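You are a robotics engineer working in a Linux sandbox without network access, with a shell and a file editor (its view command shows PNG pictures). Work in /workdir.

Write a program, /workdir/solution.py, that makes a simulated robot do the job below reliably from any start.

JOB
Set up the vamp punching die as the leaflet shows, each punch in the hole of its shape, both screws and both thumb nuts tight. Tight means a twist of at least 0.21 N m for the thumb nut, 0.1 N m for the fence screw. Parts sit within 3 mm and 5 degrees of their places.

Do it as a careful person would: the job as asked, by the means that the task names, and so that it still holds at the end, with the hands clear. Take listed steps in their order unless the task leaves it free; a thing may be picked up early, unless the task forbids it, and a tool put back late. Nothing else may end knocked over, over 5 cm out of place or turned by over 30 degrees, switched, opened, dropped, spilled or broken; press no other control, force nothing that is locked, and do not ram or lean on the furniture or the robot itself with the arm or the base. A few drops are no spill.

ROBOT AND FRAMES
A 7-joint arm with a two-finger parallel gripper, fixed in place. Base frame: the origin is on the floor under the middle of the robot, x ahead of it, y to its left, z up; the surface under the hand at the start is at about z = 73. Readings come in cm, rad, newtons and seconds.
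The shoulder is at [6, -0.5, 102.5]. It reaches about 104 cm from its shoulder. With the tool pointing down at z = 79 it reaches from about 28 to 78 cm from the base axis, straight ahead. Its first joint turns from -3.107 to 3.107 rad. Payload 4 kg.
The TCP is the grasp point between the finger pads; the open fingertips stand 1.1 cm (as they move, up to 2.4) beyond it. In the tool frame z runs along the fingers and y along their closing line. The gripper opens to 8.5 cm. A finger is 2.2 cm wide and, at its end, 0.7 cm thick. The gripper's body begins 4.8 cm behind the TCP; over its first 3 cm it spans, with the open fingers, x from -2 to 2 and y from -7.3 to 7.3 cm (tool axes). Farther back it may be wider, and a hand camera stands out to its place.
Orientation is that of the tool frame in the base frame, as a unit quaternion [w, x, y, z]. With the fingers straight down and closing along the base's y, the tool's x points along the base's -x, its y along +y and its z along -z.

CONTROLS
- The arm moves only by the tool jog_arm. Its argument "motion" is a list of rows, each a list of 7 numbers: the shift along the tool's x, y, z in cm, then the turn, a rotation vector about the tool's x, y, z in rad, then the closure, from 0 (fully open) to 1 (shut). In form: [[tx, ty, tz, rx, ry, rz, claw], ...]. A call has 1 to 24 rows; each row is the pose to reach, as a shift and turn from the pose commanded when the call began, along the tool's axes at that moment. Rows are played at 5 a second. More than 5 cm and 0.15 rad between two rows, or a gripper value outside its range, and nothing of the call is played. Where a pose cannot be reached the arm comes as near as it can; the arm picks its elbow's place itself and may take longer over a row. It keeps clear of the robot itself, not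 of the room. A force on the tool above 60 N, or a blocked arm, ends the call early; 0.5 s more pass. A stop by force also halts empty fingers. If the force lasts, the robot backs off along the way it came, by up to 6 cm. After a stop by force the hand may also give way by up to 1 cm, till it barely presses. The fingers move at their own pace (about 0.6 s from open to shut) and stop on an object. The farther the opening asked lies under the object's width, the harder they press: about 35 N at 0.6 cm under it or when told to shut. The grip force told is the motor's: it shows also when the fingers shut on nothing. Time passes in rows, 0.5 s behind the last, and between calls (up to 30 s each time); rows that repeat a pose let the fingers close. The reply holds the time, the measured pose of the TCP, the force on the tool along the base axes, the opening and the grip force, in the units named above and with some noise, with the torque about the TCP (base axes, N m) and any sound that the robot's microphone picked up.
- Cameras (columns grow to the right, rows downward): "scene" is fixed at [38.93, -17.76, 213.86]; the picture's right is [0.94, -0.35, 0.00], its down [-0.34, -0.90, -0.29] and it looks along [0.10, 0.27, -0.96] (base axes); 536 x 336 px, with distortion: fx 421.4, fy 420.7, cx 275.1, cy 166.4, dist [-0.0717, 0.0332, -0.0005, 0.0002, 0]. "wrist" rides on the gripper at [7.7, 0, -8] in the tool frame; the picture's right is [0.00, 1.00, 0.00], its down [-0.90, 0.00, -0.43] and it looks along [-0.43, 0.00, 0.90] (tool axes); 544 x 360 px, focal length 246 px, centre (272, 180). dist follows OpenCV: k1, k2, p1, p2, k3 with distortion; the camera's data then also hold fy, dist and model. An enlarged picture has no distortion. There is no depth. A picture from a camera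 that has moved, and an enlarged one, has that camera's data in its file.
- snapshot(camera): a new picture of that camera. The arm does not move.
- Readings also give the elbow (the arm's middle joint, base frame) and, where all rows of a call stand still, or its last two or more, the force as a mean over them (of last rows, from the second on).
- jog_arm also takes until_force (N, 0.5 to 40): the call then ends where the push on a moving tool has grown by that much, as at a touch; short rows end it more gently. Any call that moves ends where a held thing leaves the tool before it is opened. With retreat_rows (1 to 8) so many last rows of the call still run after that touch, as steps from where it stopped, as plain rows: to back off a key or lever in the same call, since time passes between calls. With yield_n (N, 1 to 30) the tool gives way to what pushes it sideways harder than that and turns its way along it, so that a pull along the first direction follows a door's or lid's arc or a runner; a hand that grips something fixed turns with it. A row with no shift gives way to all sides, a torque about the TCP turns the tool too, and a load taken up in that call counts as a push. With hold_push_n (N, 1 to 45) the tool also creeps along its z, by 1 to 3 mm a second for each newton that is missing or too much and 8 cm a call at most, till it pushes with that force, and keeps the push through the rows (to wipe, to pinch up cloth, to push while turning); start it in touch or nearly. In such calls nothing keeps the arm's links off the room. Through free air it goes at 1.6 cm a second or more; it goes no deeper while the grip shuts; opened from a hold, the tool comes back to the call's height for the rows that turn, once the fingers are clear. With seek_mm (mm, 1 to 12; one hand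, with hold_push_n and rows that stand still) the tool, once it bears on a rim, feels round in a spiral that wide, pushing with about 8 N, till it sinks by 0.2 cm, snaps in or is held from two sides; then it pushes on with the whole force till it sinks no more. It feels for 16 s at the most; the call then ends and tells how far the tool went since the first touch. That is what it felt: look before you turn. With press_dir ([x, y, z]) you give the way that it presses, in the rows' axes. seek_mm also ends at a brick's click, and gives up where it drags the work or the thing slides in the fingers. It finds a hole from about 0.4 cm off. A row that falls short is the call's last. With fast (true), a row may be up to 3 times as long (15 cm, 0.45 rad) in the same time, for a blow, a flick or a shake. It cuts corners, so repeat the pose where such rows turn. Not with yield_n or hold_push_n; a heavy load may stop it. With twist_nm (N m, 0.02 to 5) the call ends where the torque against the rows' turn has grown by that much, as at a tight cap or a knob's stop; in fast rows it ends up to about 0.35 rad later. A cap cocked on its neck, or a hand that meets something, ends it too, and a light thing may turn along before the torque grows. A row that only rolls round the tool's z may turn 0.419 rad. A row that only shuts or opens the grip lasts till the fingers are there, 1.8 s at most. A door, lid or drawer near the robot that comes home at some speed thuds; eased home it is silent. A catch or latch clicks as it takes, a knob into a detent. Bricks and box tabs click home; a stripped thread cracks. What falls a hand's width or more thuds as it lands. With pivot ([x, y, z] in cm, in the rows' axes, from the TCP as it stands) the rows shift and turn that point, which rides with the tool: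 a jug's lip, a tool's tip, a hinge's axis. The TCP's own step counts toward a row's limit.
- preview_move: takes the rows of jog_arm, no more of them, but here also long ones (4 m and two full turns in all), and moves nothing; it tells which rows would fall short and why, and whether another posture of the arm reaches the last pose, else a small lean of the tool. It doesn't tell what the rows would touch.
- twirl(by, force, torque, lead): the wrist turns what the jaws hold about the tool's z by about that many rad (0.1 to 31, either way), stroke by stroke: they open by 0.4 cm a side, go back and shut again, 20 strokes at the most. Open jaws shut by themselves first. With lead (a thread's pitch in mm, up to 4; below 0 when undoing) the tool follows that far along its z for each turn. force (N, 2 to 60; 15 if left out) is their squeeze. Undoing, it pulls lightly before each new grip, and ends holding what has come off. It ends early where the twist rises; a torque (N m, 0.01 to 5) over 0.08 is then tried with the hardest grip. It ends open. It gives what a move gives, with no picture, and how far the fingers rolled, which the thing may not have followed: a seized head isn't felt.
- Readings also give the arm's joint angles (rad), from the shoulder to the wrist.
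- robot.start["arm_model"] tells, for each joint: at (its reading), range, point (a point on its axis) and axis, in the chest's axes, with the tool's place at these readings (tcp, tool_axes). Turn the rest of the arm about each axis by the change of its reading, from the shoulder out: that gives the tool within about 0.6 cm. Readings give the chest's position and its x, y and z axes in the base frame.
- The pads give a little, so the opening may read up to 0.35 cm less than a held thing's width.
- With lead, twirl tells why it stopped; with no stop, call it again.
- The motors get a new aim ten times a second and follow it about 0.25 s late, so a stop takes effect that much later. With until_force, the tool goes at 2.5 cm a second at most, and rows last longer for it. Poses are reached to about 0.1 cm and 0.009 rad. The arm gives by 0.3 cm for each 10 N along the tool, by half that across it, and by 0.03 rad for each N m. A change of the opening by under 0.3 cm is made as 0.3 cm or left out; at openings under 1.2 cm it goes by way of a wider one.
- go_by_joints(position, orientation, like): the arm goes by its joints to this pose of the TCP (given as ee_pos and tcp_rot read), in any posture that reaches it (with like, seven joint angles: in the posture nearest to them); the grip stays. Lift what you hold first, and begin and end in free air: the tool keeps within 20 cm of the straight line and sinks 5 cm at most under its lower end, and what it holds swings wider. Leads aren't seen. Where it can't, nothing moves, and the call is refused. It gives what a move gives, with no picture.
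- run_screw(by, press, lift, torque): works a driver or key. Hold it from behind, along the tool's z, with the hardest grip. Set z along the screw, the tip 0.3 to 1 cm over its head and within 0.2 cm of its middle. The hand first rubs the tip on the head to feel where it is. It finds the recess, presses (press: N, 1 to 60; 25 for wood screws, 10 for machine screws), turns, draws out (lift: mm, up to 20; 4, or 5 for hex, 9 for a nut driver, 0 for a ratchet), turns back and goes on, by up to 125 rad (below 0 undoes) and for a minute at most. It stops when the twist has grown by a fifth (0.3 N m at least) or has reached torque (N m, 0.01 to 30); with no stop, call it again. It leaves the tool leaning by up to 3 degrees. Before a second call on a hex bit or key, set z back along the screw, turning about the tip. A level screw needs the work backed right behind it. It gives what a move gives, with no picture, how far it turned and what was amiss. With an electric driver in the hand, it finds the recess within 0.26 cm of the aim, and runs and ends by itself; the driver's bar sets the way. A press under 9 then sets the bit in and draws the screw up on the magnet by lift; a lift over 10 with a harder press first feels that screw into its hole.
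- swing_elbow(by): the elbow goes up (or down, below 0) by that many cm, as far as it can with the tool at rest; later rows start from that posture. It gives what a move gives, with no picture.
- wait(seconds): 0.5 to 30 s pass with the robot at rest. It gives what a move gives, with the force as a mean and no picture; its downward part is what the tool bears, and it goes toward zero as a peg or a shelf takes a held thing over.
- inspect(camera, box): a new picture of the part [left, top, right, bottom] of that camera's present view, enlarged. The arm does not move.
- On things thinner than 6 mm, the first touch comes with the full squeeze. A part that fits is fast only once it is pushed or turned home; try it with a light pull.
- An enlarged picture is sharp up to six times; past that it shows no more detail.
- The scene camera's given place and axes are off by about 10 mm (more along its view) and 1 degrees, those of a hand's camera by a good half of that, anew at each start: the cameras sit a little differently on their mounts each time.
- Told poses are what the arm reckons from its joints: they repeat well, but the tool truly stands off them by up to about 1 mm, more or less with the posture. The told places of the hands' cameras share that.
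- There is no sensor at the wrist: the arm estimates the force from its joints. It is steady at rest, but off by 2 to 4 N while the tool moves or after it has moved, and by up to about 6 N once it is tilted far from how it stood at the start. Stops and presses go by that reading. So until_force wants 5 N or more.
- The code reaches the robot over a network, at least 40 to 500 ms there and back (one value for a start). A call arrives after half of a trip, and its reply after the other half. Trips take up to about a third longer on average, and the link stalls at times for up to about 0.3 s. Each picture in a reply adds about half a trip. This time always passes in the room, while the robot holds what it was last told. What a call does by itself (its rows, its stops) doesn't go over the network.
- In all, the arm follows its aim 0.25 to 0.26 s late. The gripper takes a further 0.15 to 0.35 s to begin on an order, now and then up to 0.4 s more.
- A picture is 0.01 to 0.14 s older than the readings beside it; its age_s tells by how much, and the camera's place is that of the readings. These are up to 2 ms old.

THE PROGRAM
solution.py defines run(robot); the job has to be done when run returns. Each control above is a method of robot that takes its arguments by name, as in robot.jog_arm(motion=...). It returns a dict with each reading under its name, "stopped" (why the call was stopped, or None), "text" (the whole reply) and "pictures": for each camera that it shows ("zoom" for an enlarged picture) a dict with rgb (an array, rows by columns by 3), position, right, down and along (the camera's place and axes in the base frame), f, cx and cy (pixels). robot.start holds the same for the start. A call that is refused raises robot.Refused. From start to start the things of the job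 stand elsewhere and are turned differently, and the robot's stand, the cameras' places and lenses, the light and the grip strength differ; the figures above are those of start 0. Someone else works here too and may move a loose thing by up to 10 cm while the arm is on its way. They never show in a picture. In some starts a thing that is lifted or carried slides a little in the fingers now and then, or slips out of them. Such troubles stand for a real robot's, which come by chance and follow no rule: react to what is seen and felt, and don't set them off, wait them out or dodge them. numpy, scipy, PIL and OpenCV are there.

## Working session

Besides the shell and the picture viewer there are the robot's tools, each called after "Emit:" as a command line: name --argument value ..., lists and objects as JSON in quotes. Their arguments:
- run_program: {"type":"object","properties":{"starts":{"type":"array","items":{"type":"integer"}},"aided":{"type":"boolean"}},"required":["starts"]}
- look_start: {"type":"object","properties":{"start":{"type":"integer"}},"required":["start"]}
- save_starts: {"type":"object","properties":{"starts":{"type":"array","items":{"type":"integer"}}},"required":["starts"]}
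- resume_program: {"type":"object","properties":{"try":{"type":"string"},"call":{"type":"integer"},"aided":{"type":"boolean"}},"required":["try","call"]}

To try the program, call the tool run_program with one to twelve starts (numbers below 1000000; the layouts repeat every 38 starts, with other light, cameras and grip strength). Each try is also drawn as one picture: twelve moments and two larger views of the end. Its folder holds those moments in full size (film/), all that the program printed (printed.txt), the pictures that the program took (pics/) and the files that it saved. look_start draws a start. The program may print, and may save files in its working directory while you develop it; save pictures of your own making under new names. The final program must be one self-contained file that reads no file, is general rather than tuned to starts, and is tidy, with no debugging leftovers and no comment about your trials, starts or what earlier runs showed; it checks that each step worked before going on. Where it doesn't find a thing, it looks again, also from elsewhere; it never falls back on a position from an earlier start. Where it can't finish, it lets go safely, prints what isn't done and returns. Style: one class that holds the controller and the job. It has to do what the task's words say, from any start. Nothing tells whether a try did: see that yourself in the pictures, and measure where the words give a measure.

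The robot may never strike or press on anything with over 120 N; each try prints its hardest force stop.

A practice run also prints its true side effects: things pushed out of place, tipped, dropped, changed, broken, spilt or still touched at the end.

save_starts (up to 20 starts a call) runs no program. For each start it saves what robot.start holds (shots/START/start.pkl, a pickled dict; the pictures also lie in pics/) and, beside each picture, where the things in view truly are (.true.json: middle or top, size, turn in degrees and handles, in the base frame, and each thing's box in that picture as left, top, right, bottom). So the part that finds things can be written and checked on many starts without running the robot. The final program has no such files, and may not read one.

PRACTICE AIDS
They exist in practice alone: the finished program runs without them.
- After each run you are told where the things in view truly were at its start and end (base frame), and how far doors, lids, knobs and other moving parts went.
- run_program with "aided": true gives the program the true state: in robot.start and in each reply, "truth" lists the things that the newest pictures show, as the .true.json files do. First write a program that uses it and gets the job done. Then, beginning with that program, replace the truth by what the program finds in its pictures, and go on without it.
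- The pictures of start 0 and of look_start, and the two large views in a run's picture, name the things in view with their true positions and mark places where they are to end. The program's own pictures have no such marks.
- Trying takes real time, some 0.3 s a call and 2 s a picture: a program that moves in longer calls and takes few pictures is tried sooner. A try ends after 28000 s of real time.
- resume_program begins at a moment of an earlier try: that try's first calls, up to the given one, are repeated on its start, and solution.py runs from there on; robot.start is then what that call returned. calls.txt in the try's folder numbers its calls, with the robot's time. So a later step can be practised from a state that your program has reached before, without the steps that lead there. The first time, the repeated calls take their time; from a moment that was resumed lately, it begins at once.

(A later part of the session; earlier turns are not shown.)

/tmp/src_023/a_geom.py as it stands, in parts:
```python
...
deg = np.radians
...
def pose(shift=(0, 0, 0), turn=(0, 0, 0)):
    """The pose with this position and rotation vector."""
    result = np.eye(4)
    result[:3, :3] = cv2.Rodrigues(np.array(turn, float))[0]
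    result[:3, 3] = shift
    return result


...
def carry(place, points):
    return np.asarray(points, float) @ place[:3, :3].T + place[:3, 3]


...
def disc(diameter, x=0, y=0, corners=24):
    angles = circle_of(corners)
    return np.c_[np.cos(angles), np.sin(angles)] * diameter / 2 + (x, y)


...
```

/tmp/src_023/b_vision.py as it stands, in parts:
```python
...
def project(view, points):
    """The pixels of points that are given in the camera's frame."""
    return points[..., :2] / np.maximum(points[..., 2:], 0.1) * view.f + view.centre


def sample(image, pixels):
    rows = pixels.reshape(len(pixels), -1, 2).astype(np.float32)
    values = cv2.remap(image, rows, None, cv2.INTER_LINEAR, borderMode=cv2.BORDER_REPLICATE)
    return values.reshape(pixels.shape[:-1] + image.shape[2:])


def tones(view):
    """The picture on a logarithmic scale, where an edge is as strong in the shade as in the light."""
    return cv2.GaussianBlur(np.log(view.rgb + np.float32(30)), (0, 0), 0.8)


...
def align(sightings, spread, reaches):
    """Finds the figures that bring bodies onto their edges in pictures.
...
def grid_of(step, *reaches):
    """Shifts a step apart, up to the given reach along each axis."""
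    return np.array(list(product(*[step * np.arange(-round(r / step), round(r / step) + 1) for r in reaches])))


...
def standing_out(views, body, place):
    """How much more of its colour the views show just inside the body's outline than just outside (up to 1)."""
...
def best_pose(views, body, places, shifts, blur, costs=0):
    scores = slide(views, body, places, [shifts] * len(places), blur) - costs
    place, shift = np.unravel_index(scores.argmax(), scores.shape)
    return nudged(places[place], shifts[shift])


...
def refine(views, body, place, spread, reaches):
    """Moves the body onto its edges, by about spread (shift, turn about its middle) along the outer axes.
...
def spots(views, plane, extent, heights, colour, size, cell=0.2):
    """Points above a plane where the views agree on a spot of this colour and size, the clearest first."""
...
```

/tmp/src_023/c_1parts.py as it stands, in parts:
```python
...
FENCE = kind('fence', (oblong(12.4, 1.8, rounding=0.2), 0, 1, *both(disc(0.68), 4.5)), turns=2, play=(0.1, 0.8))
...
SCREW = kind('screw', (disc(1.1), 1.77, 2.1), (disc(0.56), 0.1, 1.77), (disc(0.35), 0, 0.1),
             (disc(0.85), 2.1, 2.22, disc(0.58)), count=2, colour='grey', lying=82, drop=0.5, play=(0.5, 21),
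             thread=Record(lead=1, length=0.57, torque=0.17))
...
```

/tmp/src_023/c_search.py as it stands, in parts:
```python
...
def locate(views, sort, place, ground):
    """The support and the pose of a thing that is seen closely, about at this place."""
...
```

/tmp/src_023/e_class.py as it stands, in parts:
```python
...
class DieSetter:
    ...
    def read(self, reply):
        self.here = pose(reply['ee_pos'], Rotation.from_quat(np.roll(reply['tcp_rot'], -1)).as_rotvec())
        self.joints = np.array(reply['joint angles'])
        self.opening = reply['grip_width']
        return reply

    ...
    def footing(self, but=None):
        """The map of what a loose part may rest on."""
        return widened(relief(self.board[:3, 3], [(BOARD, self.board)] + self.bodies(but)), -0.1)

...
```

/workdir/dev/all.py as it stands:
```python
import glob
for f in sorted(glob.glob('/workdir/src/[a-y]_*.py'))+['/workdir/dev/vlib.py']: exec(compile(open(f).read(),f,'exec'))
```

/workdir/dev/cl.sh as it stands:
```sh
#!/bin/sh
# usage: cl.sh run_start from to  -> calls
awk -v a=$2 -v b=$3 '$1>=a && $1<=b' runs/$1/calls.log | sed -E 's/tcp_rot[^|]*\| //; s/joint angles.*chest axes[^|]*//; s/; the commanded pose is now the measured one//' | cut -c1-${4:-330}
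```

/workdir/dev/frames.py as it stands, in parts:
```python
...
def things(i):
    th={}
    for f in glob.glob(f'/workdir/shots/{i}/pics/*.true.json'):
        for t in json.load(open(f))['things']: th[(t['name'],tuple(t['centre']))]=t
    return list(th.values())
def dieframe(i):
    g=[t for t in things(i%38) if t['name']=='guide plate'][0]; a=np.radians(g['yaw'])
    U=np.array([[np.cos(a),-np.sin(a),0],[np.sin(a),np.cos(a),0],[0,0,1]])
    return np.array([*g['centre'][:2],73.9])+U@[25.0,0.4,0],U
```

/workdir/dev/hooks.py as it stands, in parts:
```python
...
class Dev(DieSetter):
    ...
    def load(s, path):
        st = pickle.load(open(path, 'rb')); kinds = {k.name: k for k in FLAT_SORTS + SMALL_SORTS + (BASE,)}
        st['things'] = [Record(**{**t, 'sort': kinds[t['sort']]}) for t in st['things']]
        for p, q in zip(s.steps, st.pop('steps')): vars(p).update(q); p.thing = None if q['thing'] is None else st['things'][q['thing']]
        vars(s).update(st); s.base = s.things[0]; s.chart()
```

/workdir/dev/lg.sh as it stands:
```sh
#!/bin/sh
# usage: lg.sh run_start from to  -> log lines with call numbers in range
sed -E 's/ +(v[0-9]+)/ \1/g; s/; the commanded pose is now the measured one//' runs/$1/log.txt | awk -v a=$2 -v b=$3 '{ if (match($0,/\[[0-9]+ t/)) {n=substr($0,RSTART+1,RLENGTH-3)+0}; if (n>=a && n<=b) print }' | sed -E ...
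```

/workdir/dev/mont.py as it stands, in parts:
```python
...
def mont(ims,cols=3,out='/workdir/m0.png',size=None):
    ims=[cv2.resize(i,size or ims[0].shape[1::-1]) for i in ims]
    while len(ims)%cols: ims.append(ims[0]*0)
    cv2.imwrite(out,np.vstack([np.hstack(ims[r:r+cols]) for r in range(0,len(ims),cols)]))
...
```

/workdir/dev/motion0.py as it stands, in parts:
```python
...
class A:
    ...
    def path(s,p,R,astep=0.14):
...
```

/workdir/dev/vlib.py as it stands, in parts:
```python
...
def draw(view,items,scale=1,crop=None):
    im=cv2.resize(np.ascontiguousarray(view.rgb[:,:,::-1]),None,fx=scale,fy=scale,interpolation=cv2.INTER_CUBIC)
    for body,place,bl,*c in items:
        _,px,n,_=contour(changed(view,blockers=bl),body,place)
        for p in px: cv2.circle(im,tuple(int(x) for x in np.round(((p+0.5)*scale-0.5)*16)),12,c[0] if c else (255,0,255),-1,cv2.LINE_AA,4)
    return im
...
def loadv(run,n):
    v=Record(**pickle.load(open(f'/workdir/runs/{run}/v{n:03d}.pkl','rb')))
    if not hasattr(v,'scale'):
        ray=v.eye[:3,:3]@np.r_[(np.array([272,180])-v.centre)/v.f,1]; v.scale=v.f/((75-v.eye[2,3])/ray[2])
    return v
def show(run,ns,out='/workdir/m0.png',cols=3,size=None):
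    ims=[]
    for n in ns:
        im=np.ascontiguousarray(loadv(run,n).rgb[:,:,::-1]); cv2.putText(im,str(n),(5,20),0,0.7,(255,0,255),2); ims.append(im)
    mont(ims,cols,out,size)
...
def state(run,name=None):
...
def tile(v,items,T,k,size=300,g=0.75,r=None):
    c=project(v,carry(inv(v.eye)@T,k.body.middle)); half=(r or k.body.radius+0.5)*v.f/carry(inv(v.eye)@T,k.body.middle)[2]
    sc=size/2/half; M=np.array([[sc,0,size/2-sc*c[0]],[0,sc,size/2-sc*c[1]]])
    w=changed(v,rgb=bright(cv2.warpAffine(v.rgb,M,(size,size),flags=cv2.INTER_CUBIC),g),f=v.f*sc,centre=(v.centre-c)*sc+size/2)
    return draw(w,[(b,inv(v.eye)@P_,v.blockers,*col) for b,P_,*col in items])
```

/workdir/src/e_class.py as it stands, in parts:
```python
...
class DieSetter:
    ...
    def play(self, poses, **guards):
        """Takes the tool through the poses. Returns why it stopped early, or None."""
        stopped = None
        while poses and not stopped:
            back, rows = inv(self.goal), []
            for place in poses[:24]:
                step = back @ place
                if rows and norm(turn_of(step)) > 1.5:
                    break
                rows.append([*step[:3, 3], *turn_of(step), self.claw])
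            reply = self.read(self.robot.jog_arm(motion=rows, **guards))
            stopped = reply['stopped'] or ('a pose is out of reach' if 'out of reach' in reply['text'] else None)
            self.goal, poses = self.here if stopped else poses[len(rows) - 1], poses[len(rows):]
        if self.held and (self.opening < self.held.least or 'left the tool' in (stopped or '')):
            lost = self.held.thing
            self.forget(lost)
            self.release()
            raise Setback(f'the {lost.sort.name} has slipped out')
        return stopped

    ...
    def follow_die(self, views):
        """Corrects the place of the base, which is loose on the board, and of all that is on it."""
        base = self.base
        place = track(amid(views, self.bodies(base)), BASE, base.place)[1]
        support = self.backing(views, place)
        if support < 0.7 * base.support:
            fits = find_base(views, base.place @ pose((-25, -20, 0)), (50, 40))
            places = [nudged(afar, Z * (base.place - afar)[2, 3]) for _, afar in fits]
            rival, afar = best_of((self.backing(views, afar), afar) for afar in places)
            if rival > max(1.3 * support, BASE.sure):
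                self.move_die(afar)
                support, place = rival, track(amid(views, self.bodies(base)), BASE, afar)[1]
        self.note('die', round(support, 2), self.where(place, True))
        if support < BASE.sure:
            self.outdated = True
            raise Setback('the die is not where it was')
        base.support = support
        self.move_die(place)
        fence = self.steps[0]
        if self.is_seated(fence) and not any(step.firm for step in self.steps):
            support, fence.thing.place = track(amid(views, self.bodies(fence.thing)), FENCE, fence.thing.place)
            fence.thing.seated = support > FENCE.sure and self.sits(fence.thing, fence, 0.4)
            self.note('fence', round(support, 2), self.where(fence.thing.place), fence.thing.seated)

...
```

View /workdir/m0.png

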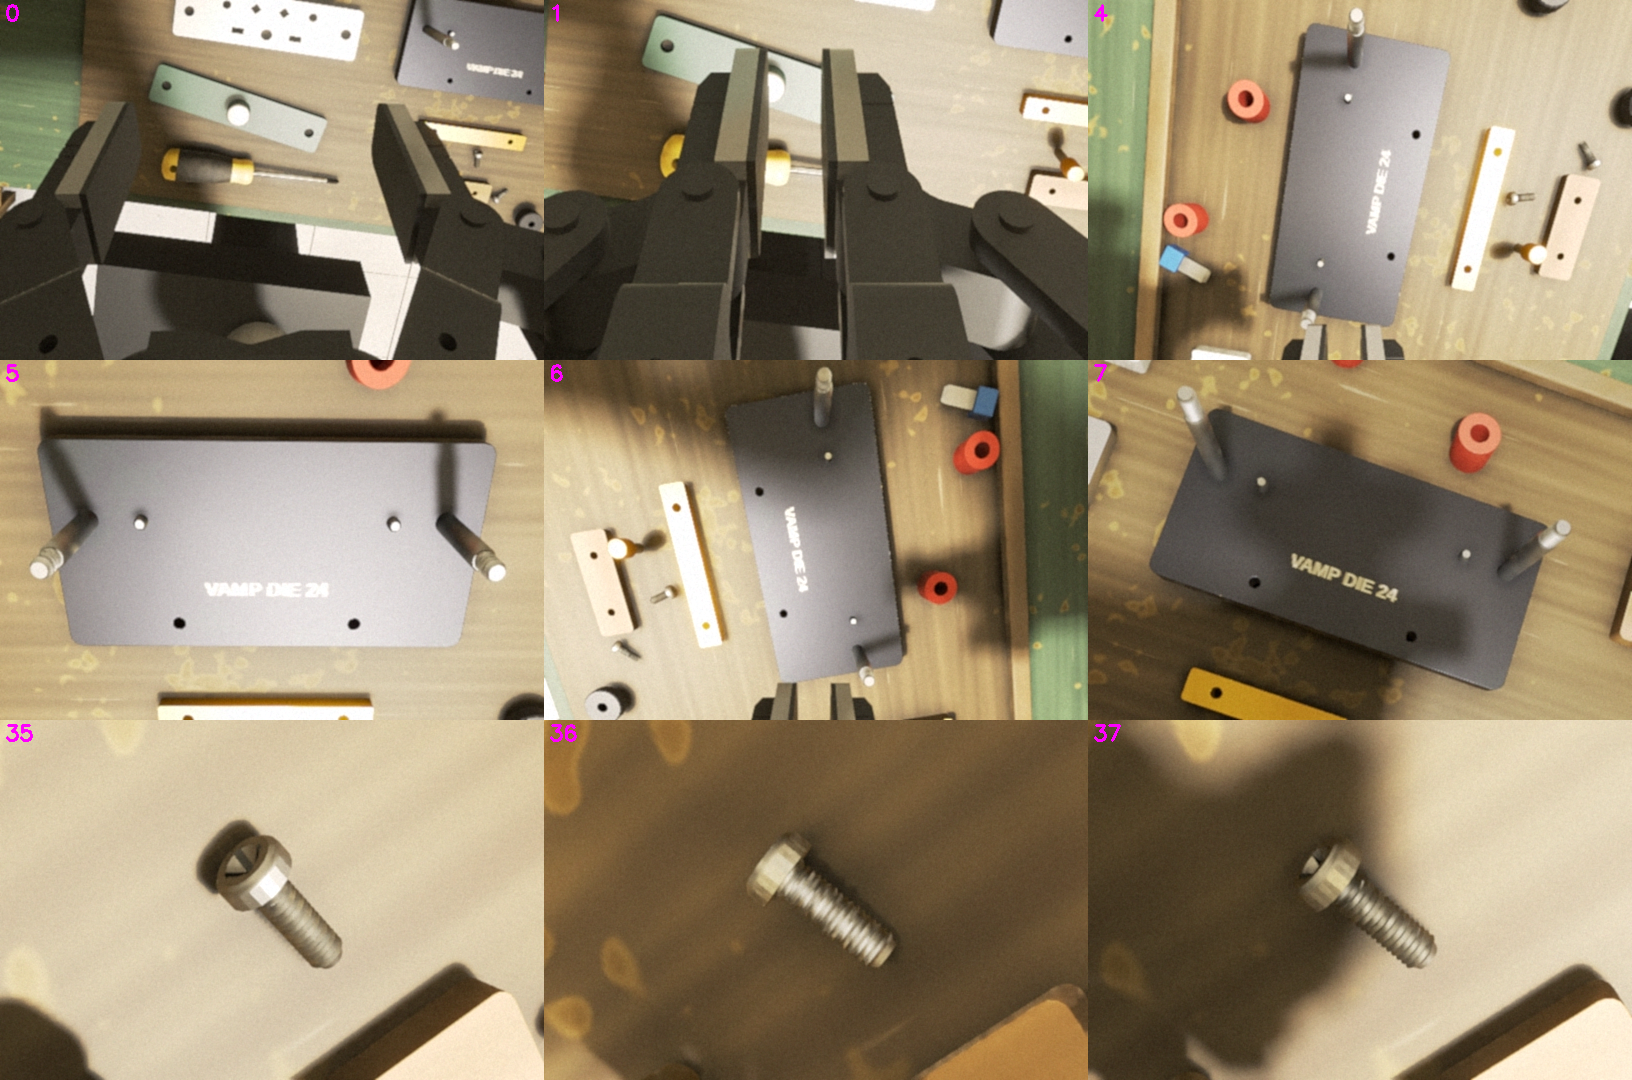

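```bash
cd /workdir; export OPENBLAS_NUM_THREADS=1; cat > dev/exlib.py <<'EOF'
exec(open('/workdir/dev/all.py').read())
import re
def exams(run):
    """every examine of a run: name, support, call, view numbers (close), fitted place in the die frame (approx)"""
    out=[]; pend=[]; txt=open(f'/workdir/runs/{run}/log.txt').read(); last=None; board=None
    for line in txt.split('\n'):
        ns=[int(n) for n in re.findall(r' v(\d+)',line.split('[')[0])]
        if ns: pend=ns
        m=re.search(r'\] die \S+ \[(\S+) (\S+) (\S+) t\d+ h(\S+)\]',line)
        if m: board=[float(x) for x in m.groups()]
        m=re.search(r'\[(\d+) t.*\] examine (.*?) (\S+) \[(\S+) (\S+) (\S+) t(\d+) h(\S+)\] was \[(\S+) (\S+) (\S+) t(\d+) h(\S+)\]',line)
        if m:
            out.append(Record(run=run,call=int(m[1]),name=m[2],support=float(m[3]),at=[float(x) for x in m.groups()[3:8]],was=[float(x) for x in m.groups()[8:]],ns=pend[-4:][1::2] if len(pend)==4 else pend[-2:],die=board or [0,0,0,0]))
    return out
def place_of(s,e,at=None):
    x,y,z,t,h=at or e.at; base=s.board@pose(e.die[:3],Z*deg(e.die[3]))
    return base@pose((x,y,z),Z*deg(h+180*(t>90)))@pose(turn=Y*deg(t))
def terms(V,k,T):
    f,(sup,cnt)=align([(v,k.body,lambda f,b=inv(v.eye): b@T) for v in V],[1e-4],())
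    return sup@cnt/max(cnt.sum()+10,.25*len(k.body.points)),standing_out(V,k.body,T) if k.colour else 0
EOF
cat > /tmp/t1.py <<'EOF'
exec(open('/workdir/dev/exlib.py').read())
for st in (15,12,1,5,6,8,17,18,4,9,10,14):
    run='023_start%d'%st; s=state(run,'s1'); out=[]
    v=loadv(run,5); 
    for e in [e for e in exams(run) if e.name=='screw' and e.at[3]>70 and e.support>.3][:2]:
        V=[loadv(run,n) for n in e.ns]; sup,T=locate(V,SCREW,place_of(s,e),s.footing())
        each=[refine([v],SCREW.body,T,(.2,.2,.001,.01,.01,.1),(.15,.1,.08)) for v in V]
        out.append('%.2f edge %.2f col %.2f z%.2f | alone %s gap %.2f'%(sup,*terms(V,SCREW,T),(inv(s.board)@T@pose(SCREW.body.middle))[2,3],['%.2f/%.2f'%terms([v],SCREW,p) for v,(_,p) in zip(V,each)],norm((each[0][1]-each[1][1])[:3,3])))
    print(st,*out,sep='  ')
EOF
python /tmp/t1.py
```

```text
15  0.37 edge 0.35 col 0.16 z0.71 | alone ['0.40/0.02', '0.27/0.29'] gap 0.02  0.30 edge 0.29 col 0.12 z0.56 | alone ['0.25/0.15', '0.34/0.07'] gap 0.04
12  0.57 edge 0.39 col 0.47 z0.44 | alone ['0.37/0.37', '0.36/0.55'] gap 0.03  0.52 edge 0.40 col 0.36 z0.37 | alone ['0.41/0.33', '0.34/0.37'] gap 0.01
1  0.48 edge 0.34 col 0.39 z0.34 | alone ['0.35/0.24', '0.31/0.48'] gap 0.07  0.52 edge 0.36 col 0.42 z0.53 | alone ['0.32/0.51', '0.33/0.31'] gap 0.03
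5  0.43 edge 0.25 col 0.42 z0.41 | alone ['0.27/0.37', '0.24/0.43'] gap 0.06  0.53 edge 0.33 col 0.48 z0.53 | alone ['0.33/0.53', '0.32/0.37'] gap 0.06
6  0.51 edge 0.34 col 0.44 z0.38 | alone ['0.25/0.46', '0.38/0.38'] gap 0.03  0.48 edge 0.30 col 0.44 z0.29 | alone ['0.33/0.56', '0.33/0.29'] gap 0.08
8  0.43 edge 0.32 col 0.33 z0.53 | alone ['0.32/0.21', '0.28/0.42'] gap 0.02  0.49 edge 0.38 col 0.34 z0.51 | alone ['0.36/0.43', '0.37/0.22'] gap 0.02
17  0.52 edge 0.34 col 0.45 z0.55 | alone ['0.37/0.42', '0.31/0.43'] gap 0.04  0.52 edge 0.37 col 0.40 z0.60 | alone ['0.30/0.37', '0.37/0.38'] gap 0.01
18  0.56 edge 0.41 col 0.43 z0.50 | alone ['0.38/0.45', '0.36/0.36'] gap 0.01  0.47 edge 0.33 col 0.38 z0.37 | alone ['0.33/0.38', '0.30/0.35'] gap 0.03
4  0.50 edge 0.34 col 0.41 z0.49 | alone ['0.34/0.44', '0.32/0.35'] gap 0.05  0.53 edge 0.34 col 0.47 z0.55 | alone ['0.31/0.57', '0.29/0.31'] gap 0.05
9  0.49 edge 0.34 col 0.40 z0.48 | alone ['0.32/0.30', '0.32/0.46'] gap 0.01  0.50 edge 0.32 col 0.45 z0.37 | alone ['0.28/0.52', '0.30/0.32'] gap 0.07
10  0.51 edge 0.36 col 0.40 z0.50 | alone ['0.31/0.43', '0.37/0.34'] gap 0.02  0.50 edge 0.38 col 0.37 z0.52 | alone ['0.40/0.29', '0.32/0.41'] gap 0.05
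14  0.52 edge 0.35 col 0.43 z0.72 | alone ['0.38/0.34', '0.26/0.47'] gap 0.02  0.46 edge 0.32 col 0.38 z0.63 | alone ['0.31/0.40', '0.29/0.34'] gap 0.06
```

```bash
cd /workdir; export OPENBLAS_NUM_THREADS=1; cat > /tmp/t2.py <<'EOF'
exec(open('/workdir/dev/exlib.py').read())
ims=[]
for st in (15,12,1,5,6,8,17,18,4,9,10,14):
    run='023_start%d'%st; s=state(run,'s1'); out=[]
    ch=lambda t: np.stack([t[...,0]-t[...,1],t[...,1]-t[...,2]],-1)
    v=loadv(run,1); t=tones(v); fing=np.median(ch(t[300:340,170:200]).reshape(-1,2),0),np.median(v.rgb[300:340,170:200,1])
    v=loadv(run,7); px=project(v,carry(inv(v.eye)@s.board,grid_of(.5,4,3,0)+(0,1,1.6))); base=np.median(ch(sample(tones(v),px)),0)
    e=[e for e in exams(run) if e.name=='screw' and e.at[3]>70 and e.support>.3][0]
    V=[loadv(run,n) for n in e.ns]; sup,T=locate(V,SCREW,place_of(s,e),s.footing())
    for v in V:
        px=project(v,carry(inv(v.eye)@T,grid_of(.05,.15,.15,.9)+Z*1.1)); t=tones(v)
        out.append('screw %s board %s'%(np.round(ch(sample(t,px)).mean(0),2),np.round(np.median(ch(t).reshape(-1,2),0),2)))
    ims.append(lab(tile(V[0],[],T,SCREW,200,1,2),st)); ims.append(tile(V[1],[],T,SCREW,200,1,2))
    print(st,'finger',np.round(fing[0],2),int(fing[1]),'base',np.round(base,2),*out)
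mont(ims,8,'/workdir/m0.png',None)
EOF
python /tmp/t2.py | sed 's/  */ /g'
```

```text
15 finger [0.07 0.14] 67 base [0.06 0.09] screw [0.06 0.14] board [0.07 0.15] screw [0.07 0.16] board [0.19 0.32]
12 finger [0.05 0.1 ] 34 base [0.04 0.05] screw [0.05 0.08] board [0.12 0.17] screw [0.04 0.08] board [0.14 0.25]
1 finger [0.01 0.08] 33 base [0.01 0.01] screw [0.02 0.08] board [0.07 0.12] screw [0. 0.04] board [0.11 0.21]
5 finger [0.05 0.08] 27 base [0.05 0.04] screw [0.06 0.09] board [0.12 0.14] screw [0.05 0.08] board [0.14 0.22]
6 finger [0.05 0.08] 38 base [0.06 0.07] screw [0.07 0.13] board [0.16 0.27] screw [0.05 0.1 ] board [0.13 0.18]
8 finger [-0.02 0.06] 46 base [-0.02 0.03] screw [-0.01 0.08] board [0.04 0.14] screw [-0.02 0.08] board [0.11 0.27]
17 finger [0.06 0.15] 30 base [0.06 0.09] screw [0.07 0.14] board [0.13 0.22] screw [0.07 0.16] board [0.19 0.3 ]
18 finger [-0.04 0.05] 72 base [-0.05 0.01] screw [-0.05 0.04] board [0.01 0.15] screw [-0.04 0.08] board [0.04 0.18]
4 finger [0.08 0.14] 37 base [0.07 0.06] screw [0.09 0.16] board [0.16 0.27] screw [0.09 0.13] board [0.14 0.17]
9 finger [0.03 0.1 ] 48 base [0.03 0.06] screw [0.03 0.1 ] board [0.1 0.18] screw [0.04 0.13] board [0.11 0.26]
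10 finger [0.01 0.05] 53 base [0.01 0.04] screw [0. 0.06] board [0.1 0.19] screw [0.01 0.08] board [0.09 0.17]
14 finger [0.03 0.11] 48 base [0.03 0.04] screw [0.04 0.1 ] board [0.1 0.17] screw [0.03 0.1 ] board [0.16 0.29]
```

View /workdir/m0.png

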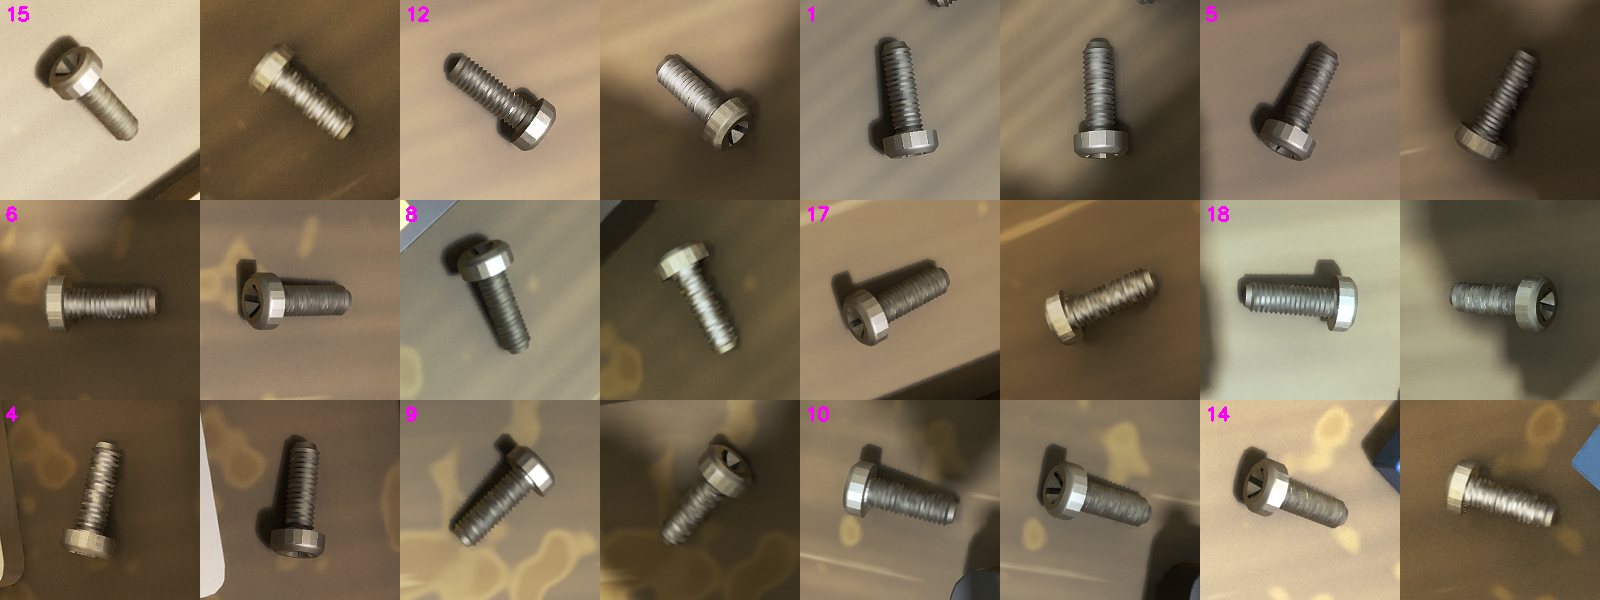

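```bash
cd /workdir; export OPENBLAS_NUM_THREADS=1; dev/cl.sh 023_start12 95 100 260; dev/cl.sh 023_start12 206 211 260; python - <<'EOF'
exec(open('/workdir/dev/all.py').read())
show('023_start12',[38,39,40,42,74,76,85,86,87,89,128,129],cols=4,size=(408,270))
EOF
```

```text
96 jog_arm 12 {'until_force': 12} time_s: 192.5 | ee_pos: [45.34, 39.8, 79.35] | force: [-0.4, -1.6, -1.6] | mean force: [-0.5, -1.63, -1.6] | moment: [0.31, -0.36, 0.31] | grip_width: 1.04 | finger_force: 37.6 | 
97 jog_arm 1 {} time_s: 193.7 | ee_pos: [45.34, 39.8, 79.35] | force: [-1.0, -1.8, -1.9] | mean force: [-0.94, -1.6, -1.26] | moment: [0.29, -0.5, 0.3] | grip_width: 1.84 | finger_force: 0.0 | 
98 jog_arm 5 {} time_s: 195.2 | ee_pos: [45.37, 39.81, 81.81] | force: [0.2, -2.8, -1.0] | mean force: [0.11, -2.82, -0.82] | moment: [0.49, -0.29, 0.21] | grip_width: 1.84 | finger_force: 0.0 | 
99 jog_arm 11 {} time_s: 198.2 | ee_pos: [45.04, 39.92, 90.5] | force: [-1.4, -1.8, -0.8] | mean force: [-1.36, -1.51, -0.71] | moment: [0.29, -0.38, 0.22] | grip_width: 1.84 | finger_force: 0.2 | 
207 jog_arm 13 {'until_force': 12} time_s: 420.1 | ee_pos: [48.68, 39.81, 79.34] | force: [2.5, 0.9, -1.3] | mean force: [2.48, 0.89, -1.32] | moment: [-0.1, 0.42, 0.04] | grip_width: 1.04 | finger_force: 37.8 | 
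208 jog_arm 1 {} time_s: 421.2 | ee_pos: [48.69, 39.81, 79.35] | force: [2.4, 0.8, -1.2] | mean force: [2.46, 0.88, -1.24] | moment: [-0.08, 0.4, 0.03] | grip_width: 1.84 | finger_force: 0.0 | 
209 jog_arm 5 {} time_s: 422.8 | ee_pos: [48.7, 39.82, 81.83] | force: [1.7, 1.6, -2.5] | mean force: [1.58, 1.56, -2.37] | moment: [-0.09, 0.4, -0.07] | grip_width: 1.84 | finger_force: 0.1 | 
210 jog_arm 14 {} time_s: 426.4 | ee_pos: [45.04, 40.04, 90.47] | force: [-1.1, -0.9, -1.0] | mean force: [-1.18, -0.87, -0.98] | moment: [0.19, -0.28, -0.01] | grip_width: 1.84 | finger_force: 0.1 | 
```

View /workdir/m0.png

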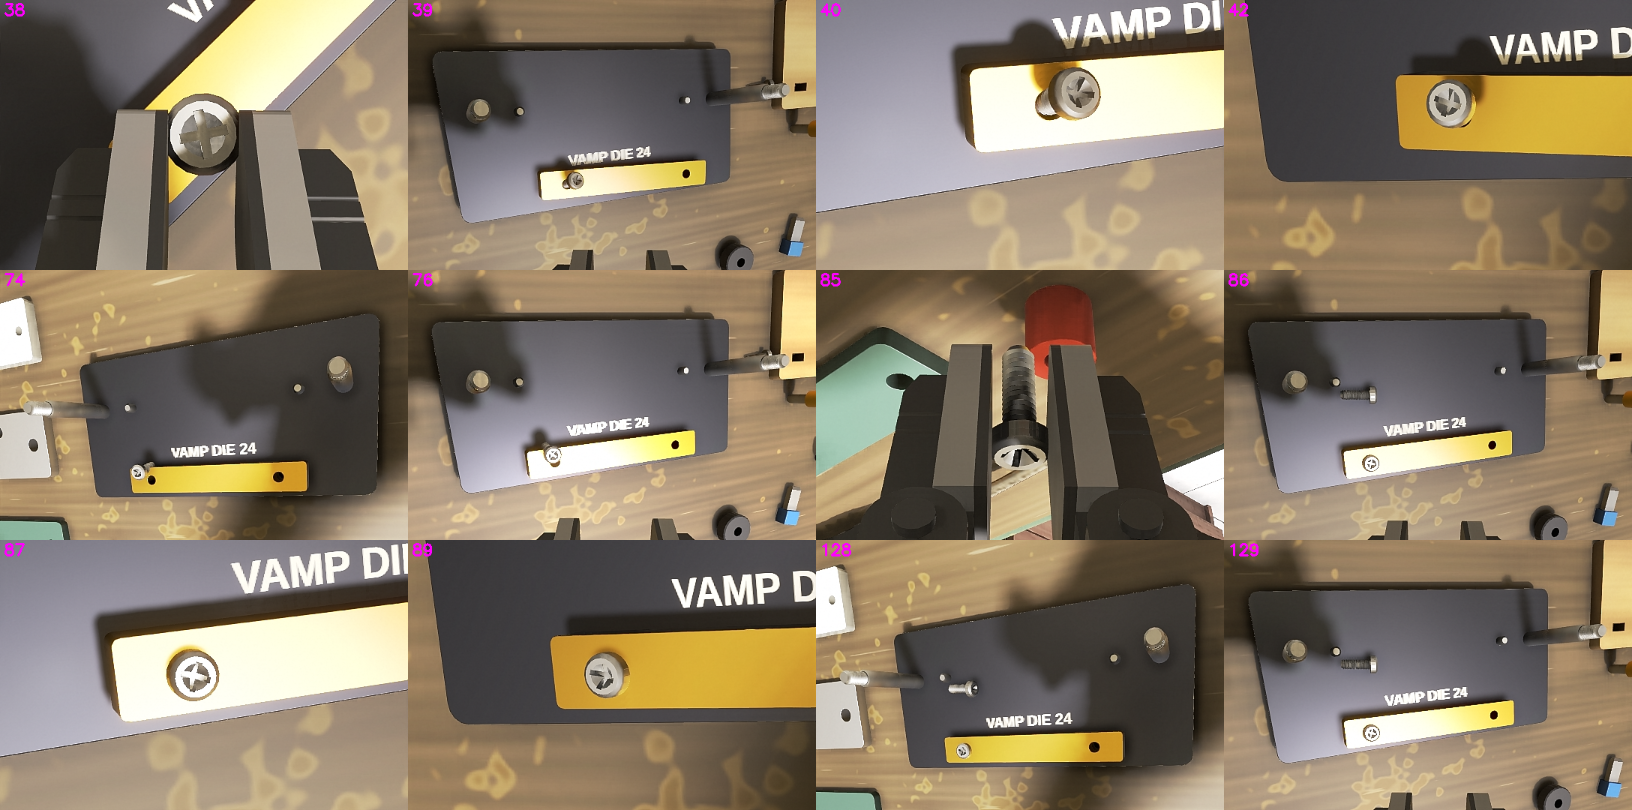

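```bash
cd /workdir; for s in 1 5 6 8 17 18 4 9 10 14; do echo "$s: $(grep -E 'SETBACK|STATE s|slid|drag|neighbour|sought' runs/023_start$s/log.txt | sed -E 's/ +v[0-9]+//g; s/ t[0-9]+ r[0-9]+ c[0-9]+//; s/SETBACK (the )?//; s/STATE //; s/ call.*//; s/(slid|drag|sought) .*/\1/; s/is not where it was/gone/; s/has slipped out/SLIP/' | tr '\n' ' ' | cut -c1-700)"; done; dev/lg.sh 023_start1 560 760 170 | grep -E 'round|SETBACK|put|gripped|in hand' | head -40
```

```text
1: [59] s1 [66] fence has moved [78] fence gone [122] s2 [585] round punch gone [597] round punch gone [659] s3 [659] no round punch is to be found [708] s4 [716] round punch gone [728] round punch gone [777] s5 [777] no round punch is to be found [837] s6 [845] round punch gone [893] s7 [901] round punch gone [913] round punch gone [962] s8 [970] round punch gone [982] round punch gone 
5: [61] s1 [162] slid [560] bush SLIP [607] s2 [619] bush SLIP [680] s3 [760] sought [782] sought 
6: [59] s1 [65] fence has moved [78] fence gone [122] s2 [464] drag [687] thumb nut has moved 
8: [58] s1 [424] slot punch has moved [433] slot punch gone [477] s2 [491] slot punch SLIP [575] s3 [705] sought 
17: [58] s1 [451] slot punch SLIP [501] s2 [605] bush SLIP [662] s3 [720] sought 
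18: [63] s1 [76] fence SLIP [122] s2 [202] screw SLIP [265] s3 [549] diamond punch SLIP [593] s4 [759] sought [781] sought [883] s5 
4: [58] s1 [424] drag [593] strike plate SLIP [637] s2 
9: [60] s1 [273] pad SLIP [319] s2 [325] pad has moved [333] pad gone [392] s3 [752] strike plate SLIP [796] s4 
10: [59] s1 [63] drag [79] fence SLIP [124] s2 [128] drag [204] screw SLIP [263] s3 [277] screw SLIP [322] s4 [823] strike plate SLIP [870] s5 [908] sought 
14: [58] s1 [262] sought [276] spring has moved [284] spring gone [329] s2 
[564 t1424] gripped -0.01 1.41 1.4 [ 0.046  0.    -0.002]
 v201[567 t1428] in hand [0. 0. 0.] [ 0. -0.  0.] 1.41
[568 t1433] put -0.05 [-4.42 2.62 7.90 t172 h135.0] [ 0.279  0.913 -0.515  1.326  0.374  0.923  0.757]
[576 t1442] examine round punch 0.58 [-4.54 2.75 2.78 t1 h-45.9] was [-4.60 2.80 2.70 t0 h-45.0]
[576 t1442] SEATED round punch [-4.53 2.78 2.78 t0 h-46.1]
 v206 v207[581 t1451] examine round punch 0.3 [-25.50 -14.50 0.73 t91 h90.5] was [-21.84 -17.71 0.33 t81 h179.8]
 v208 v209[585 t1459] examine round punch 0.31 [-21.91 -17.50 0.80 t81 h-179.8] was [-21.84 -17.71 0.33 t81 h179.8]
[585 t1459] SETBACK the round punch is not where it was
 v212 v213[593 t1478] examine round punch 0.31 [-32.87 -17.06 -0.62 t5 h46.6] was [-32.84 -17.20 0.01 t5 h46.1]
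 v214 v215[597 t1487] examine round punch 0.37 [-32.74 -17.05 -0.69 t7 h46.5] was [-32.84 -17.20 0.01 t5 h46.1]
[597 t1487] SETBACK the round punch is not where it was
[659 t1572] found round punch [0.1   0.057]
[659 t1572] ['round[-4.60 2.80 2.70 t0 h-0.0]']
[659 t1572] SETBACK no round punch is to be found
[708 t1662] found round punch [0.35  0.324 0.184 0.135 0.124 0.119 0.116 0.06 ]
[708 t1662] ['round[-4.60 2.80 2.70 t0 h0.0]', 'round?[-21.99 -17.83 0.30 t80 h175.7]', 'round?[-32.90 -17.17 0.01 t6 h45.1]']
 v270 v271[712 t1698] examine round punch 0.29 [-28.21 -18.54 0.32 t80 h-1.3] was [-21.99 -17.83 0.30 t80 h175.7]
 v272 v273[716 t1706] examine round punch 0.3 [-26.03 -14.58 0.43 t84 h-88.4] was [-21.99 -17.83 0.30 t80 h175.7]
[716 t1706] SETBACK the round punch is not where it was
 v276 v277[724 t1724] examine round punch 0.29 [-32.87 -17.08 -0.57 t5 h45.4] was [-32.86 -17.22 0.01 t6 h45.2]
 v278 v279[728 t1732] examine round punch 0.36 [-32.75 -17.09 -0.64 t7 h45.5] was [-32.86 -17.22 0.01 t6 h45.2]
[728 t1732] SETBACK the round punch is not where it was
```

```bash
cd /workdir; export OPENBLAS_NUM_THREADS=1
cat > /tmp/t3.py <<'EOF'
exec(open('/workdir/dev/exlib.py').read())
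E=[e for r in sorted(glob.glob('/workdir/runs/023_start*')) for e in exams(r.split('/')[-1])]
for n in dict.fromkeys(e.name for e in E):
    for on in (0,1):
        v=sorted(e.support for e in E if e.name==n and (abs(e.at[0])<10 and abs(e.at[1])<5)==on and not (e.run[9:] in('1','12','15') and e.support<.4))
        if v: print(n,'die' if on else 'loose',len(v),'low',v[:7],'med',np.median(v))
import json
for st in range(20):
    T=json.load(open(glob.glob(f'/workdir/shots/{st}/pics/*scene.true.json')[0])); T=T if isinstance(T,list) else T.get('things',T)
    if st==0: print(str(T[0])[:300])
EOF
python /tmp/t3.py; cat dev/frames.py | head -20
```

```text
fence loose 20 low [0.19, 0.21, 0.49, 0.54, 0.57, 0.57, 0.58] med 0.625
fence die 16 low [0.59, 0.59, 0.6, 0.62, 0.62, 0.63, 0.63] med 0.645
screw loose 41 low [0.43, 0.44, 0.45, 0.45, 0.47, 0.48, 0.48] med 0.52
screw die 106 low [0.41, 0.42, 0.43, 0.45, 0.48, 0.48, 0.48] med 0.67
pad loose 13 low [0.14, 0.6, 0.61, 0.62, 0.64, 0.64, 0.64] med 0.64
pad die 10 low [0.6, 0.61, 0.61, 0.67, 0.68, 0.69, 0.69] med 0.685
spring loose 22 low [0.05, 0.79, 0.9, 0.91, 0.92, 0.93, 0.93] med 0.955
spring die 20 low [0.83, 0.86, 0.86, 0.88, 0.88, 0.88, 0.88] med 0.89
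guide plate loose 10 low [0.7, 0.72, 0.75, 0.75, 0.76, 0.78, 0.78] med 0.77
guide plate die 10 low [0.68, 0.69, 0.71, 0.71, 0.72, 0.73, 0.73] med 0.725
diamond punch loose 21 low [0.51, 0.57, 0.58, 0.58, 0.58, 0.59, 0.62] med 0.68
diamond punch die 20 low [0.5, 0.5, 0.51, 0.51, 0.52, 0.52, 0.53] med 0.555
slot punch loose 40 low [0.03, 0.53, 0.53, 0.55, 0.57, 0.59, 0.59] med 0.675
slot punch die 20 low [0.49, 0.52, 0.53, 0.54, 0.55, 0.56, 0.56] med 0.675
large punch loose 10 low [0.74, 0.79, 0.83, 0.84, 0.86, 0.86, 0.87] med 0.86
large punch die 10 low [0.7, 0.73, 0.73, 0.77, 0.78, 0.78, 0.79] med 0.78
round punch loose 20 low [0.49, 0.51, 0.56, 0.57, 0.57, 0.57, 0.57] med 0.6
round punch die 19 low [0.49, 0.5, 0.5, 0.51, 0.51, 0.51, 0.52] med 0.55
bush loose 22 low [0.59, 0.63, 0.65, 0.65, 0.66, 0.67, 0.67] med 0.69
bush die 18 low [0.65, 0.65, 0.67, 0.68, 0.69, 0.72, 0.72] med 0.775
strike plate loose 12 low [0.55, 0.56, 0.57, 0.6, 0.61, 0.62, 0.62] med 0.62
strike plate die 9 low [0.51, 0.53, 0.54, 0.56, 0.56, 0.56, 0.57] med 0.56
thumb nut loose 18 low [0.49, 0.5, 0.51, 0.52, 0.53, 0.54, 0.55] med 0.57
thumb nut die 93 low [0.44, 0.45, 0.53, 0.54, 0.55, 0.55, 0.56] med 0.63
{'name': 'nylon pad', 'centre': [42.2, 53.8, 74.4], 'size': [13.8, 4.6, 1.0], 'yaw': 147.0, 'tilt': 0, 'foot_top_z': [73.9, 74.9], 'box': [202, 91, 242, 106]}
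import json,glob,numpy as np
def things(i):
    th={}
    for f in glob.glob(f'/workdir/shots/{i}/pics/*.true.json'):
        for t in json.load(open(f))['things']: th[(t['name'],tuple(t['centre']))]=t
    return list(th.values())
def dieframe(i):
    g=[t for t in things(i%38) if t['name']=='guide plate'][0]; a=np.radians(g['yaw'])
    U=np.array([[np.cos(a),-np.sin(a),0],[np.sin(a),np.cos(a),0],[0,0,1]])
    return np.array([*g['centre'][:2],73.9])+U@[25.0,0.4,0],U
```

```bash
cd /workdir; python - <<'EOF'
import sys; sys.path.insert(0,'dev')
from frames import *
import os
for i in range(20):
    T=things(i); b=[t for t in T if t['name']=='die base'][0]; a=np.radians(b['yaw']); U=np.array([[np.cos(a),-np.sin(a),0],[np.sin(a),np.cos(a),0],[0,0,1]]); o=np.array([*b['centre'][:2],73.9]); out=[]
    for t in T:
        p=(np.array(t['centre'])-o)@U
        if max(t['size'])<4 and (abs(p[0]-25)<9.5 and abs(p[1]-4.5)<4.5 or abs(p[0])<4.2 and abs(p[1]+17)<1.6 or abs(p[0])<10.2 and abs(p[1])<5 or t['foot_top_z'][0]>74.1 or t['tilt'] not in (0,90,180) and 'screw' not in t['name']): out.append('%s%s t%s foot%.1f'%(t['name'][:7],np.round(p,1),t['tilt'],t['foot_top_z'][0]-73.9))
    print(i,sum(max(t['size'])<4 for t in T),*out)
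EOF
```

```text
Traceback (most recent call last):
  File "<stdin>", line 5, in <module>
IndexError: list index out of range
```

```bash
cd /workdir; python - <<'EOF'
import sys; sys.path.insert(0,'dev')
from frames import *
for i in range(20):
    T=things(i); o,U=dieframe(i); out=[]
    for t in T:
        p=(np.array(t['centre'])-o)@U
        if max(t['size'])<4 and (abs(p[0]-25)<9.5 and abs(p[1]-4.5)<4.5 or abs(p[0])<4.2 and abs(p[1]+17)<1.6 or abs(p[0])<10.2 and abs(p[1])<5 or t['foot_top_z'][0]>74.1 or t['tilt'] not in (0,90,180) and 'screw' not in t['name']): out.append('%s%s t%s foot%.1f'%(t['name'][:7],np.round(p,1),t['tilt'],t['foot_top_z'][0]-73.9))
    print(i,sum(max(t['size'])<4 for t in T),*out)
EOF
```

```text
0 12
1 12 round p[27.4  2.1  1.8] t0 foot0.0
2 12 round p[  6.  -23.1   0.5] t73 foot-0.8
3 12
4 12
5 12
6 12
7 12
8 12
9 12
10 12
11 12 slot pu[-6.8 14.3  1.4] t68 foot0.1
12 12
13 12
14 12
15 12
16 12
17 12
18 12
19 12 bronze [  6.7 -24.4   0.2] t35 foot-1.1
```

```bash
cd /workdir; dev/lg.sh 023_start5 100 200 170 | grep -v -E 'STATE|plan|last look|in hand|\] die'; echo; for s in 1 5 6 8 12 17 18 4 9 10 14; do echo "$s: $(grep -E 'twirl' runs/023_start$s/log.txt | sed -E 's/.*twirl //; s/None/+/; s/the twist at the wrist rose to the torque asked for/T/; s/ left /\/l/; s/ short /\/s/; s/ lead.*//; s/ //g' | tr '\n' ' ' | cut -c1-330)"; done
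```

```text
 v39 v40[105 t244] examine screw 0.53 [12.43 -17.10 0.30 t79 h26.0] was [12.43 -17.14 0.31 t82 h25.9]
[110 t273] gripped 0.02 1.05 1.1 [-0.004  0.     0.031]
[115 t286] put -0.03 [-4.43 -5.56 5.30 t142 h90.0] [ 0.988  0.696  0.096  2.299 -0.075 -0.497 -0.075]
[123 t296] fence 0.62 [0.09 -3.71 1.60 t0 h179.9] True
[123 t296] examine screw 0.69 [-4.44 -3.70 1.49 t2 h-89.8] was [-4.43 -3.68 1.43 t0 h-90.0]
[123 t296] SEATED screw [-4.50 -3.69 1.49 t0 h-89.8]
 v47 v48[128 t308] examine screw 0.6 [38.86 -15.58 0.27 t78 h-44.6] was [38.86 -15.41 0.29 t82 h-45.2]
[134 t332] gripped 0.01 1.08 1.1 [-0.031  0.    -0.043]
[140 t348] put -0.0 [4.59 -2.46 5.55 t165 h90.0] [ 0.897  1.     0.419  1.168 -0.316  1.304  0.298]
[148 t358] fence 0.58 [-0.05 -3.87 1.60 t0 h178.8] False
[148 t358] examine screw 0.71 [4.39 -3.74 1.77 t17 h44.3] was [4.59 -3.72 1.43 t0 h-90.0]
[148 t358] SEATED screw [4.39 -3.74 1.77 t17 h44.4]
[155 t369] examine fence 0.6 [-0.07 -3.94 1.67 t6 h178.5] was [-0.05 -3.87 1.60 t0 h178.8]
[161 t382] gripped 0.0 1.8 1.8 [-0.004  0.     0.002]
[162 t384] slid None [ 0.092  0.043 -0.07 ] [-0.    -0.     0.025]
[171 t396] examine fence 0.63 [0.01 -3.79 1.70 t7 h-179.8] was [0.03 -3.71 1.60 t0 h-179.9]
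[171 t396] SEATED fence [0.01 -3.69 1.70 t0 h-179.8]
[177 t406] fence 0.59 [0.01 -3.68 1.70 t0 h-179.9] True
[177 t406] examine screw 0.76 [4.47 -3.56 1.56 t3 h45.0] was [4.48 -3.48 1.70 t17 h45.8]
[181 t478] twirl None 16.057 left 0.7 short -0.03 lead 0.73 [-0.017  0.041  0.   ]
[183 t481] turned [4.50 -3.70 1.30 t0 h0.0]
[192 t495] fence 0.64 [0.00 -3.68 1.70 t0 h-179.8] True
[192 t495] examine screw 0.74 [-4.34 -3.73 1.52 t5 h45.3] was [-4.41 -3.64 1.42 t0 h-88.4]
[196 t566] twirl None 16.057 left 0.65 short -0.03 lead 0.68 [0.018 0.008 0.   ]
[198 t569] turned [-4.50 -3.70 1.26 t0 h0.0]

1: +16.057/l0.64/s-0.01 +16.057/l0.59/s0.02 +15.882/l0.4/s-0.01 +12.933/l0.34/s0.0 T5.079/l0.13/s0.07 itturnstoohard,orthestrokesslip,atabout0.15Nm7.33/l0.13/s0.07 
5: +16.057/l0.7/s-0.03 +16.057/l0.65/s-0.03 +16.057/l0.45/s-0.03 +16.057/l0.43/s-0.05 itturnstoohard,orthestrokesslip,atabout0.16Nm4.503/l0.18/s0.06 T4.957/l0.11/s0.06 +15.184/l0.85/s0.04 +17.279/l0.85/s0.03 +14.661/l0.49/s0.03 +15.882/l0.33/s0.01 T7.871/l0.2/s0.02 T4.241/l0.05/s-0.03 
6: +16.232/l0.52/s-0.01 +16.232/l0.5/s-0.01 +11.606/l0.28/s0.01 +16.057/l0.24/s0.01 T6.667/l0.07/s0.04 T5.498/l-0.05/s0.06 +16.057/l0.85/s-0.0 +16.057/l0.63/s0.03 +16.057/l0.3/s0.03 +16.057/l0.0/s-0.01 T5.882/l0.0/s0.01 T5.498/l-0.03/s0.01 
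8: +16.057/l0.6/s0.01 +15.394/l0.63/s-0.03 +16.249/l0.38/s-0.04 +9.18/l0.36/s-0.02 T11.03/l0.2/s0.08 T5.515/l0.14/s0.09 +15.184/l0.77/s-0.02 +15.184/l0.72/s-0.02 +15.184/l0.46/s-0.03 +15.184/l0.42/s-0.07 T7.33/l0.0/s-0.07 T7.33/l0.0/s-0.05 
12: 
17: +16.232/l0.65/s-0.02 +16.232/l0.61/s0.04 +9.111/l0.4/s-0.03 +9.18/l0.39/s-0.03 T10.943/l0.21/s0.05 T11.013/l0.22/s0.05 +16.057/l0.86/s0.05 +16.232/l0.69/s-0.01 +16.057/l0.47/s0.0 +16.232/l0.41/s-0.02 T5.952/l0.0/s-0.02 T5.236/l0.0/s-0.02 
18: +16.232/l0.63/s0.02 +16.232/l0.62/s0.03 +13.09/l0.36/s-0.02 +8.325/l0.38/s-0.01 T11.659/l0.17/s0.09 +10.873/l0.17/s0.08 +9.163/l0.03/s0.06 +7.802/l0.03/s0.1 itturnstoohard,orthestrokesslip,atabout0.16Nm4.869/l0.03/s0.07 +16.057/l0.76/s-0.01 +16.057/l0.74/s-0.03 +16.057/l0.41/s0.02 +16.057/l0.41/s-0.01 T5.515/l0.0/s-0.0 T5.952/l0
4: +16.057/l0.69/s-0.0 +16.057/l0.7/s-0.02 +16.057/l0.43/s-0.02 +16.057/l0.4/s0.01 T4.817/l0.16/s0.07 T5.707/l0.19/s0.06 +15.708/l0.83/s0.04 +16.057/l0.85/s-0.01 +16.057/l0.48/s-0.01 +15.882/l0.47/s-0.04 T5.515/l0.0/s-0.0 T5.777/l0.0/s-0.01 
9: +16.232/l0.62/s0.04 +16.232/l0.64/s-0.03 +16.232/l0.38/s-0.0 +9.18/l0.34/s-0.0 T9.32/l0.24/s0.02 T5.044/l0.12/s0.07 +16.057/l0.71/s-0.03 +16.057/l0.71/s-0.06 +16.057/l0.36/s-0.01 +16.057/l0.45/s0.03 T5.515/l0.0/s-0.02 T5.515/l0.09/s-0.06 
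10: +14.591/l0.6/s0.02 +14.591/l0.65/s-0.03 +7.54/l0.36/s0.01 +12.758/l0.39/s-0.03 itturnstoohard,orthestrokesslip,atabout0.16Nm14.05/l0.2/s0.1 itturnstoohard,orthestrokesslip,atabout0.12Nm7.435/l0.16/s0.1 itturnstoohard,orthestrokesslip,atabout0.14Nm6.58/l-0.02/s0.11 +15.708/l0.77/s-0.04 +15.708/l0.73/s-0.0 +15.708/l0.45/s-0.02 +15
14: +15.882/l0.76/s0.03 +16.057/l0.64/s-0.02 +15.882/l0.49/s-0.03 +16.057/l0.4/s-0.02 T5.742/l0.25/s0.0 T5.498/l0.18/s0.06 +15.708/l0.83/s0.01 +15.708/l0.85/s-0.01 +15.882/l0.85/s-0.01 T6.493/l0.14/s0.02 +15.708/l0.49/s-0.01 T6.51/l0.0/s0.02 
```

```bash
cd /workdir; export OPENBLAS_NUM_THREADS=1; cat > /tmp/t4.py <<'EOF'
exec(open('/workdir/dev/exlib.py').read())
run='023_start12'; s=state(run,'i0'); V=[loadv(run,n) for n in (40,42,44,46)]
def wide(V,c):
    G=[s.base.place@pose(c,(*lean,0))@pose(-Z*2) for a in deg([1,6,12,18,25,33,42]) for lean in disc(2*a,corners=16)]
    T=best_pose(V,SCREW.body,G,grid_of(.12,.7,.7,1),.08); return refine(V,SCREW.body,T,(.2,.2,.2,.1,.1,.1),(.2,.12,.08,.08))
sup,T=wide(V,(-3.4,-3,3.7)); print(sup,wh(s,T),(inv(s.base.place)@T)[:3,2])
ims=[tile(v,[(SCREW.body,T)],T,SCREW,300,.8,2) for v in V]
V=[loadv(run,n) for n in (74,75,76,77)]; sup,T=wide(V,(-4.3,-3.3,3.5)); print(sup,wh(s,T),(inv(s.base.place)@T)[:3,2])
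ims+=[tile(v,[],T,SCREW,300,.8,2) for v in V]
v=loadv(run,38); v.blockers=[]; F=s.steps[0].thing.place; ims2=draw(v,[(FENCE.body,inv(v.eye)@F,[])])
mont(ims+[cv2.resize(ims2,(300,200))],4,'/workdir/m0.png',(300,300))
EOF
python /tmp/t4.py
```

```text
0.5579361071464303 [-3.77 -3.13 1.70 t17 h-0.6] [0.268 0.119 0.956]
0.4272183954979707 [-4.51 -3.05 1.67 t6 h0.1] [-0.092  0.048  0.995]
```

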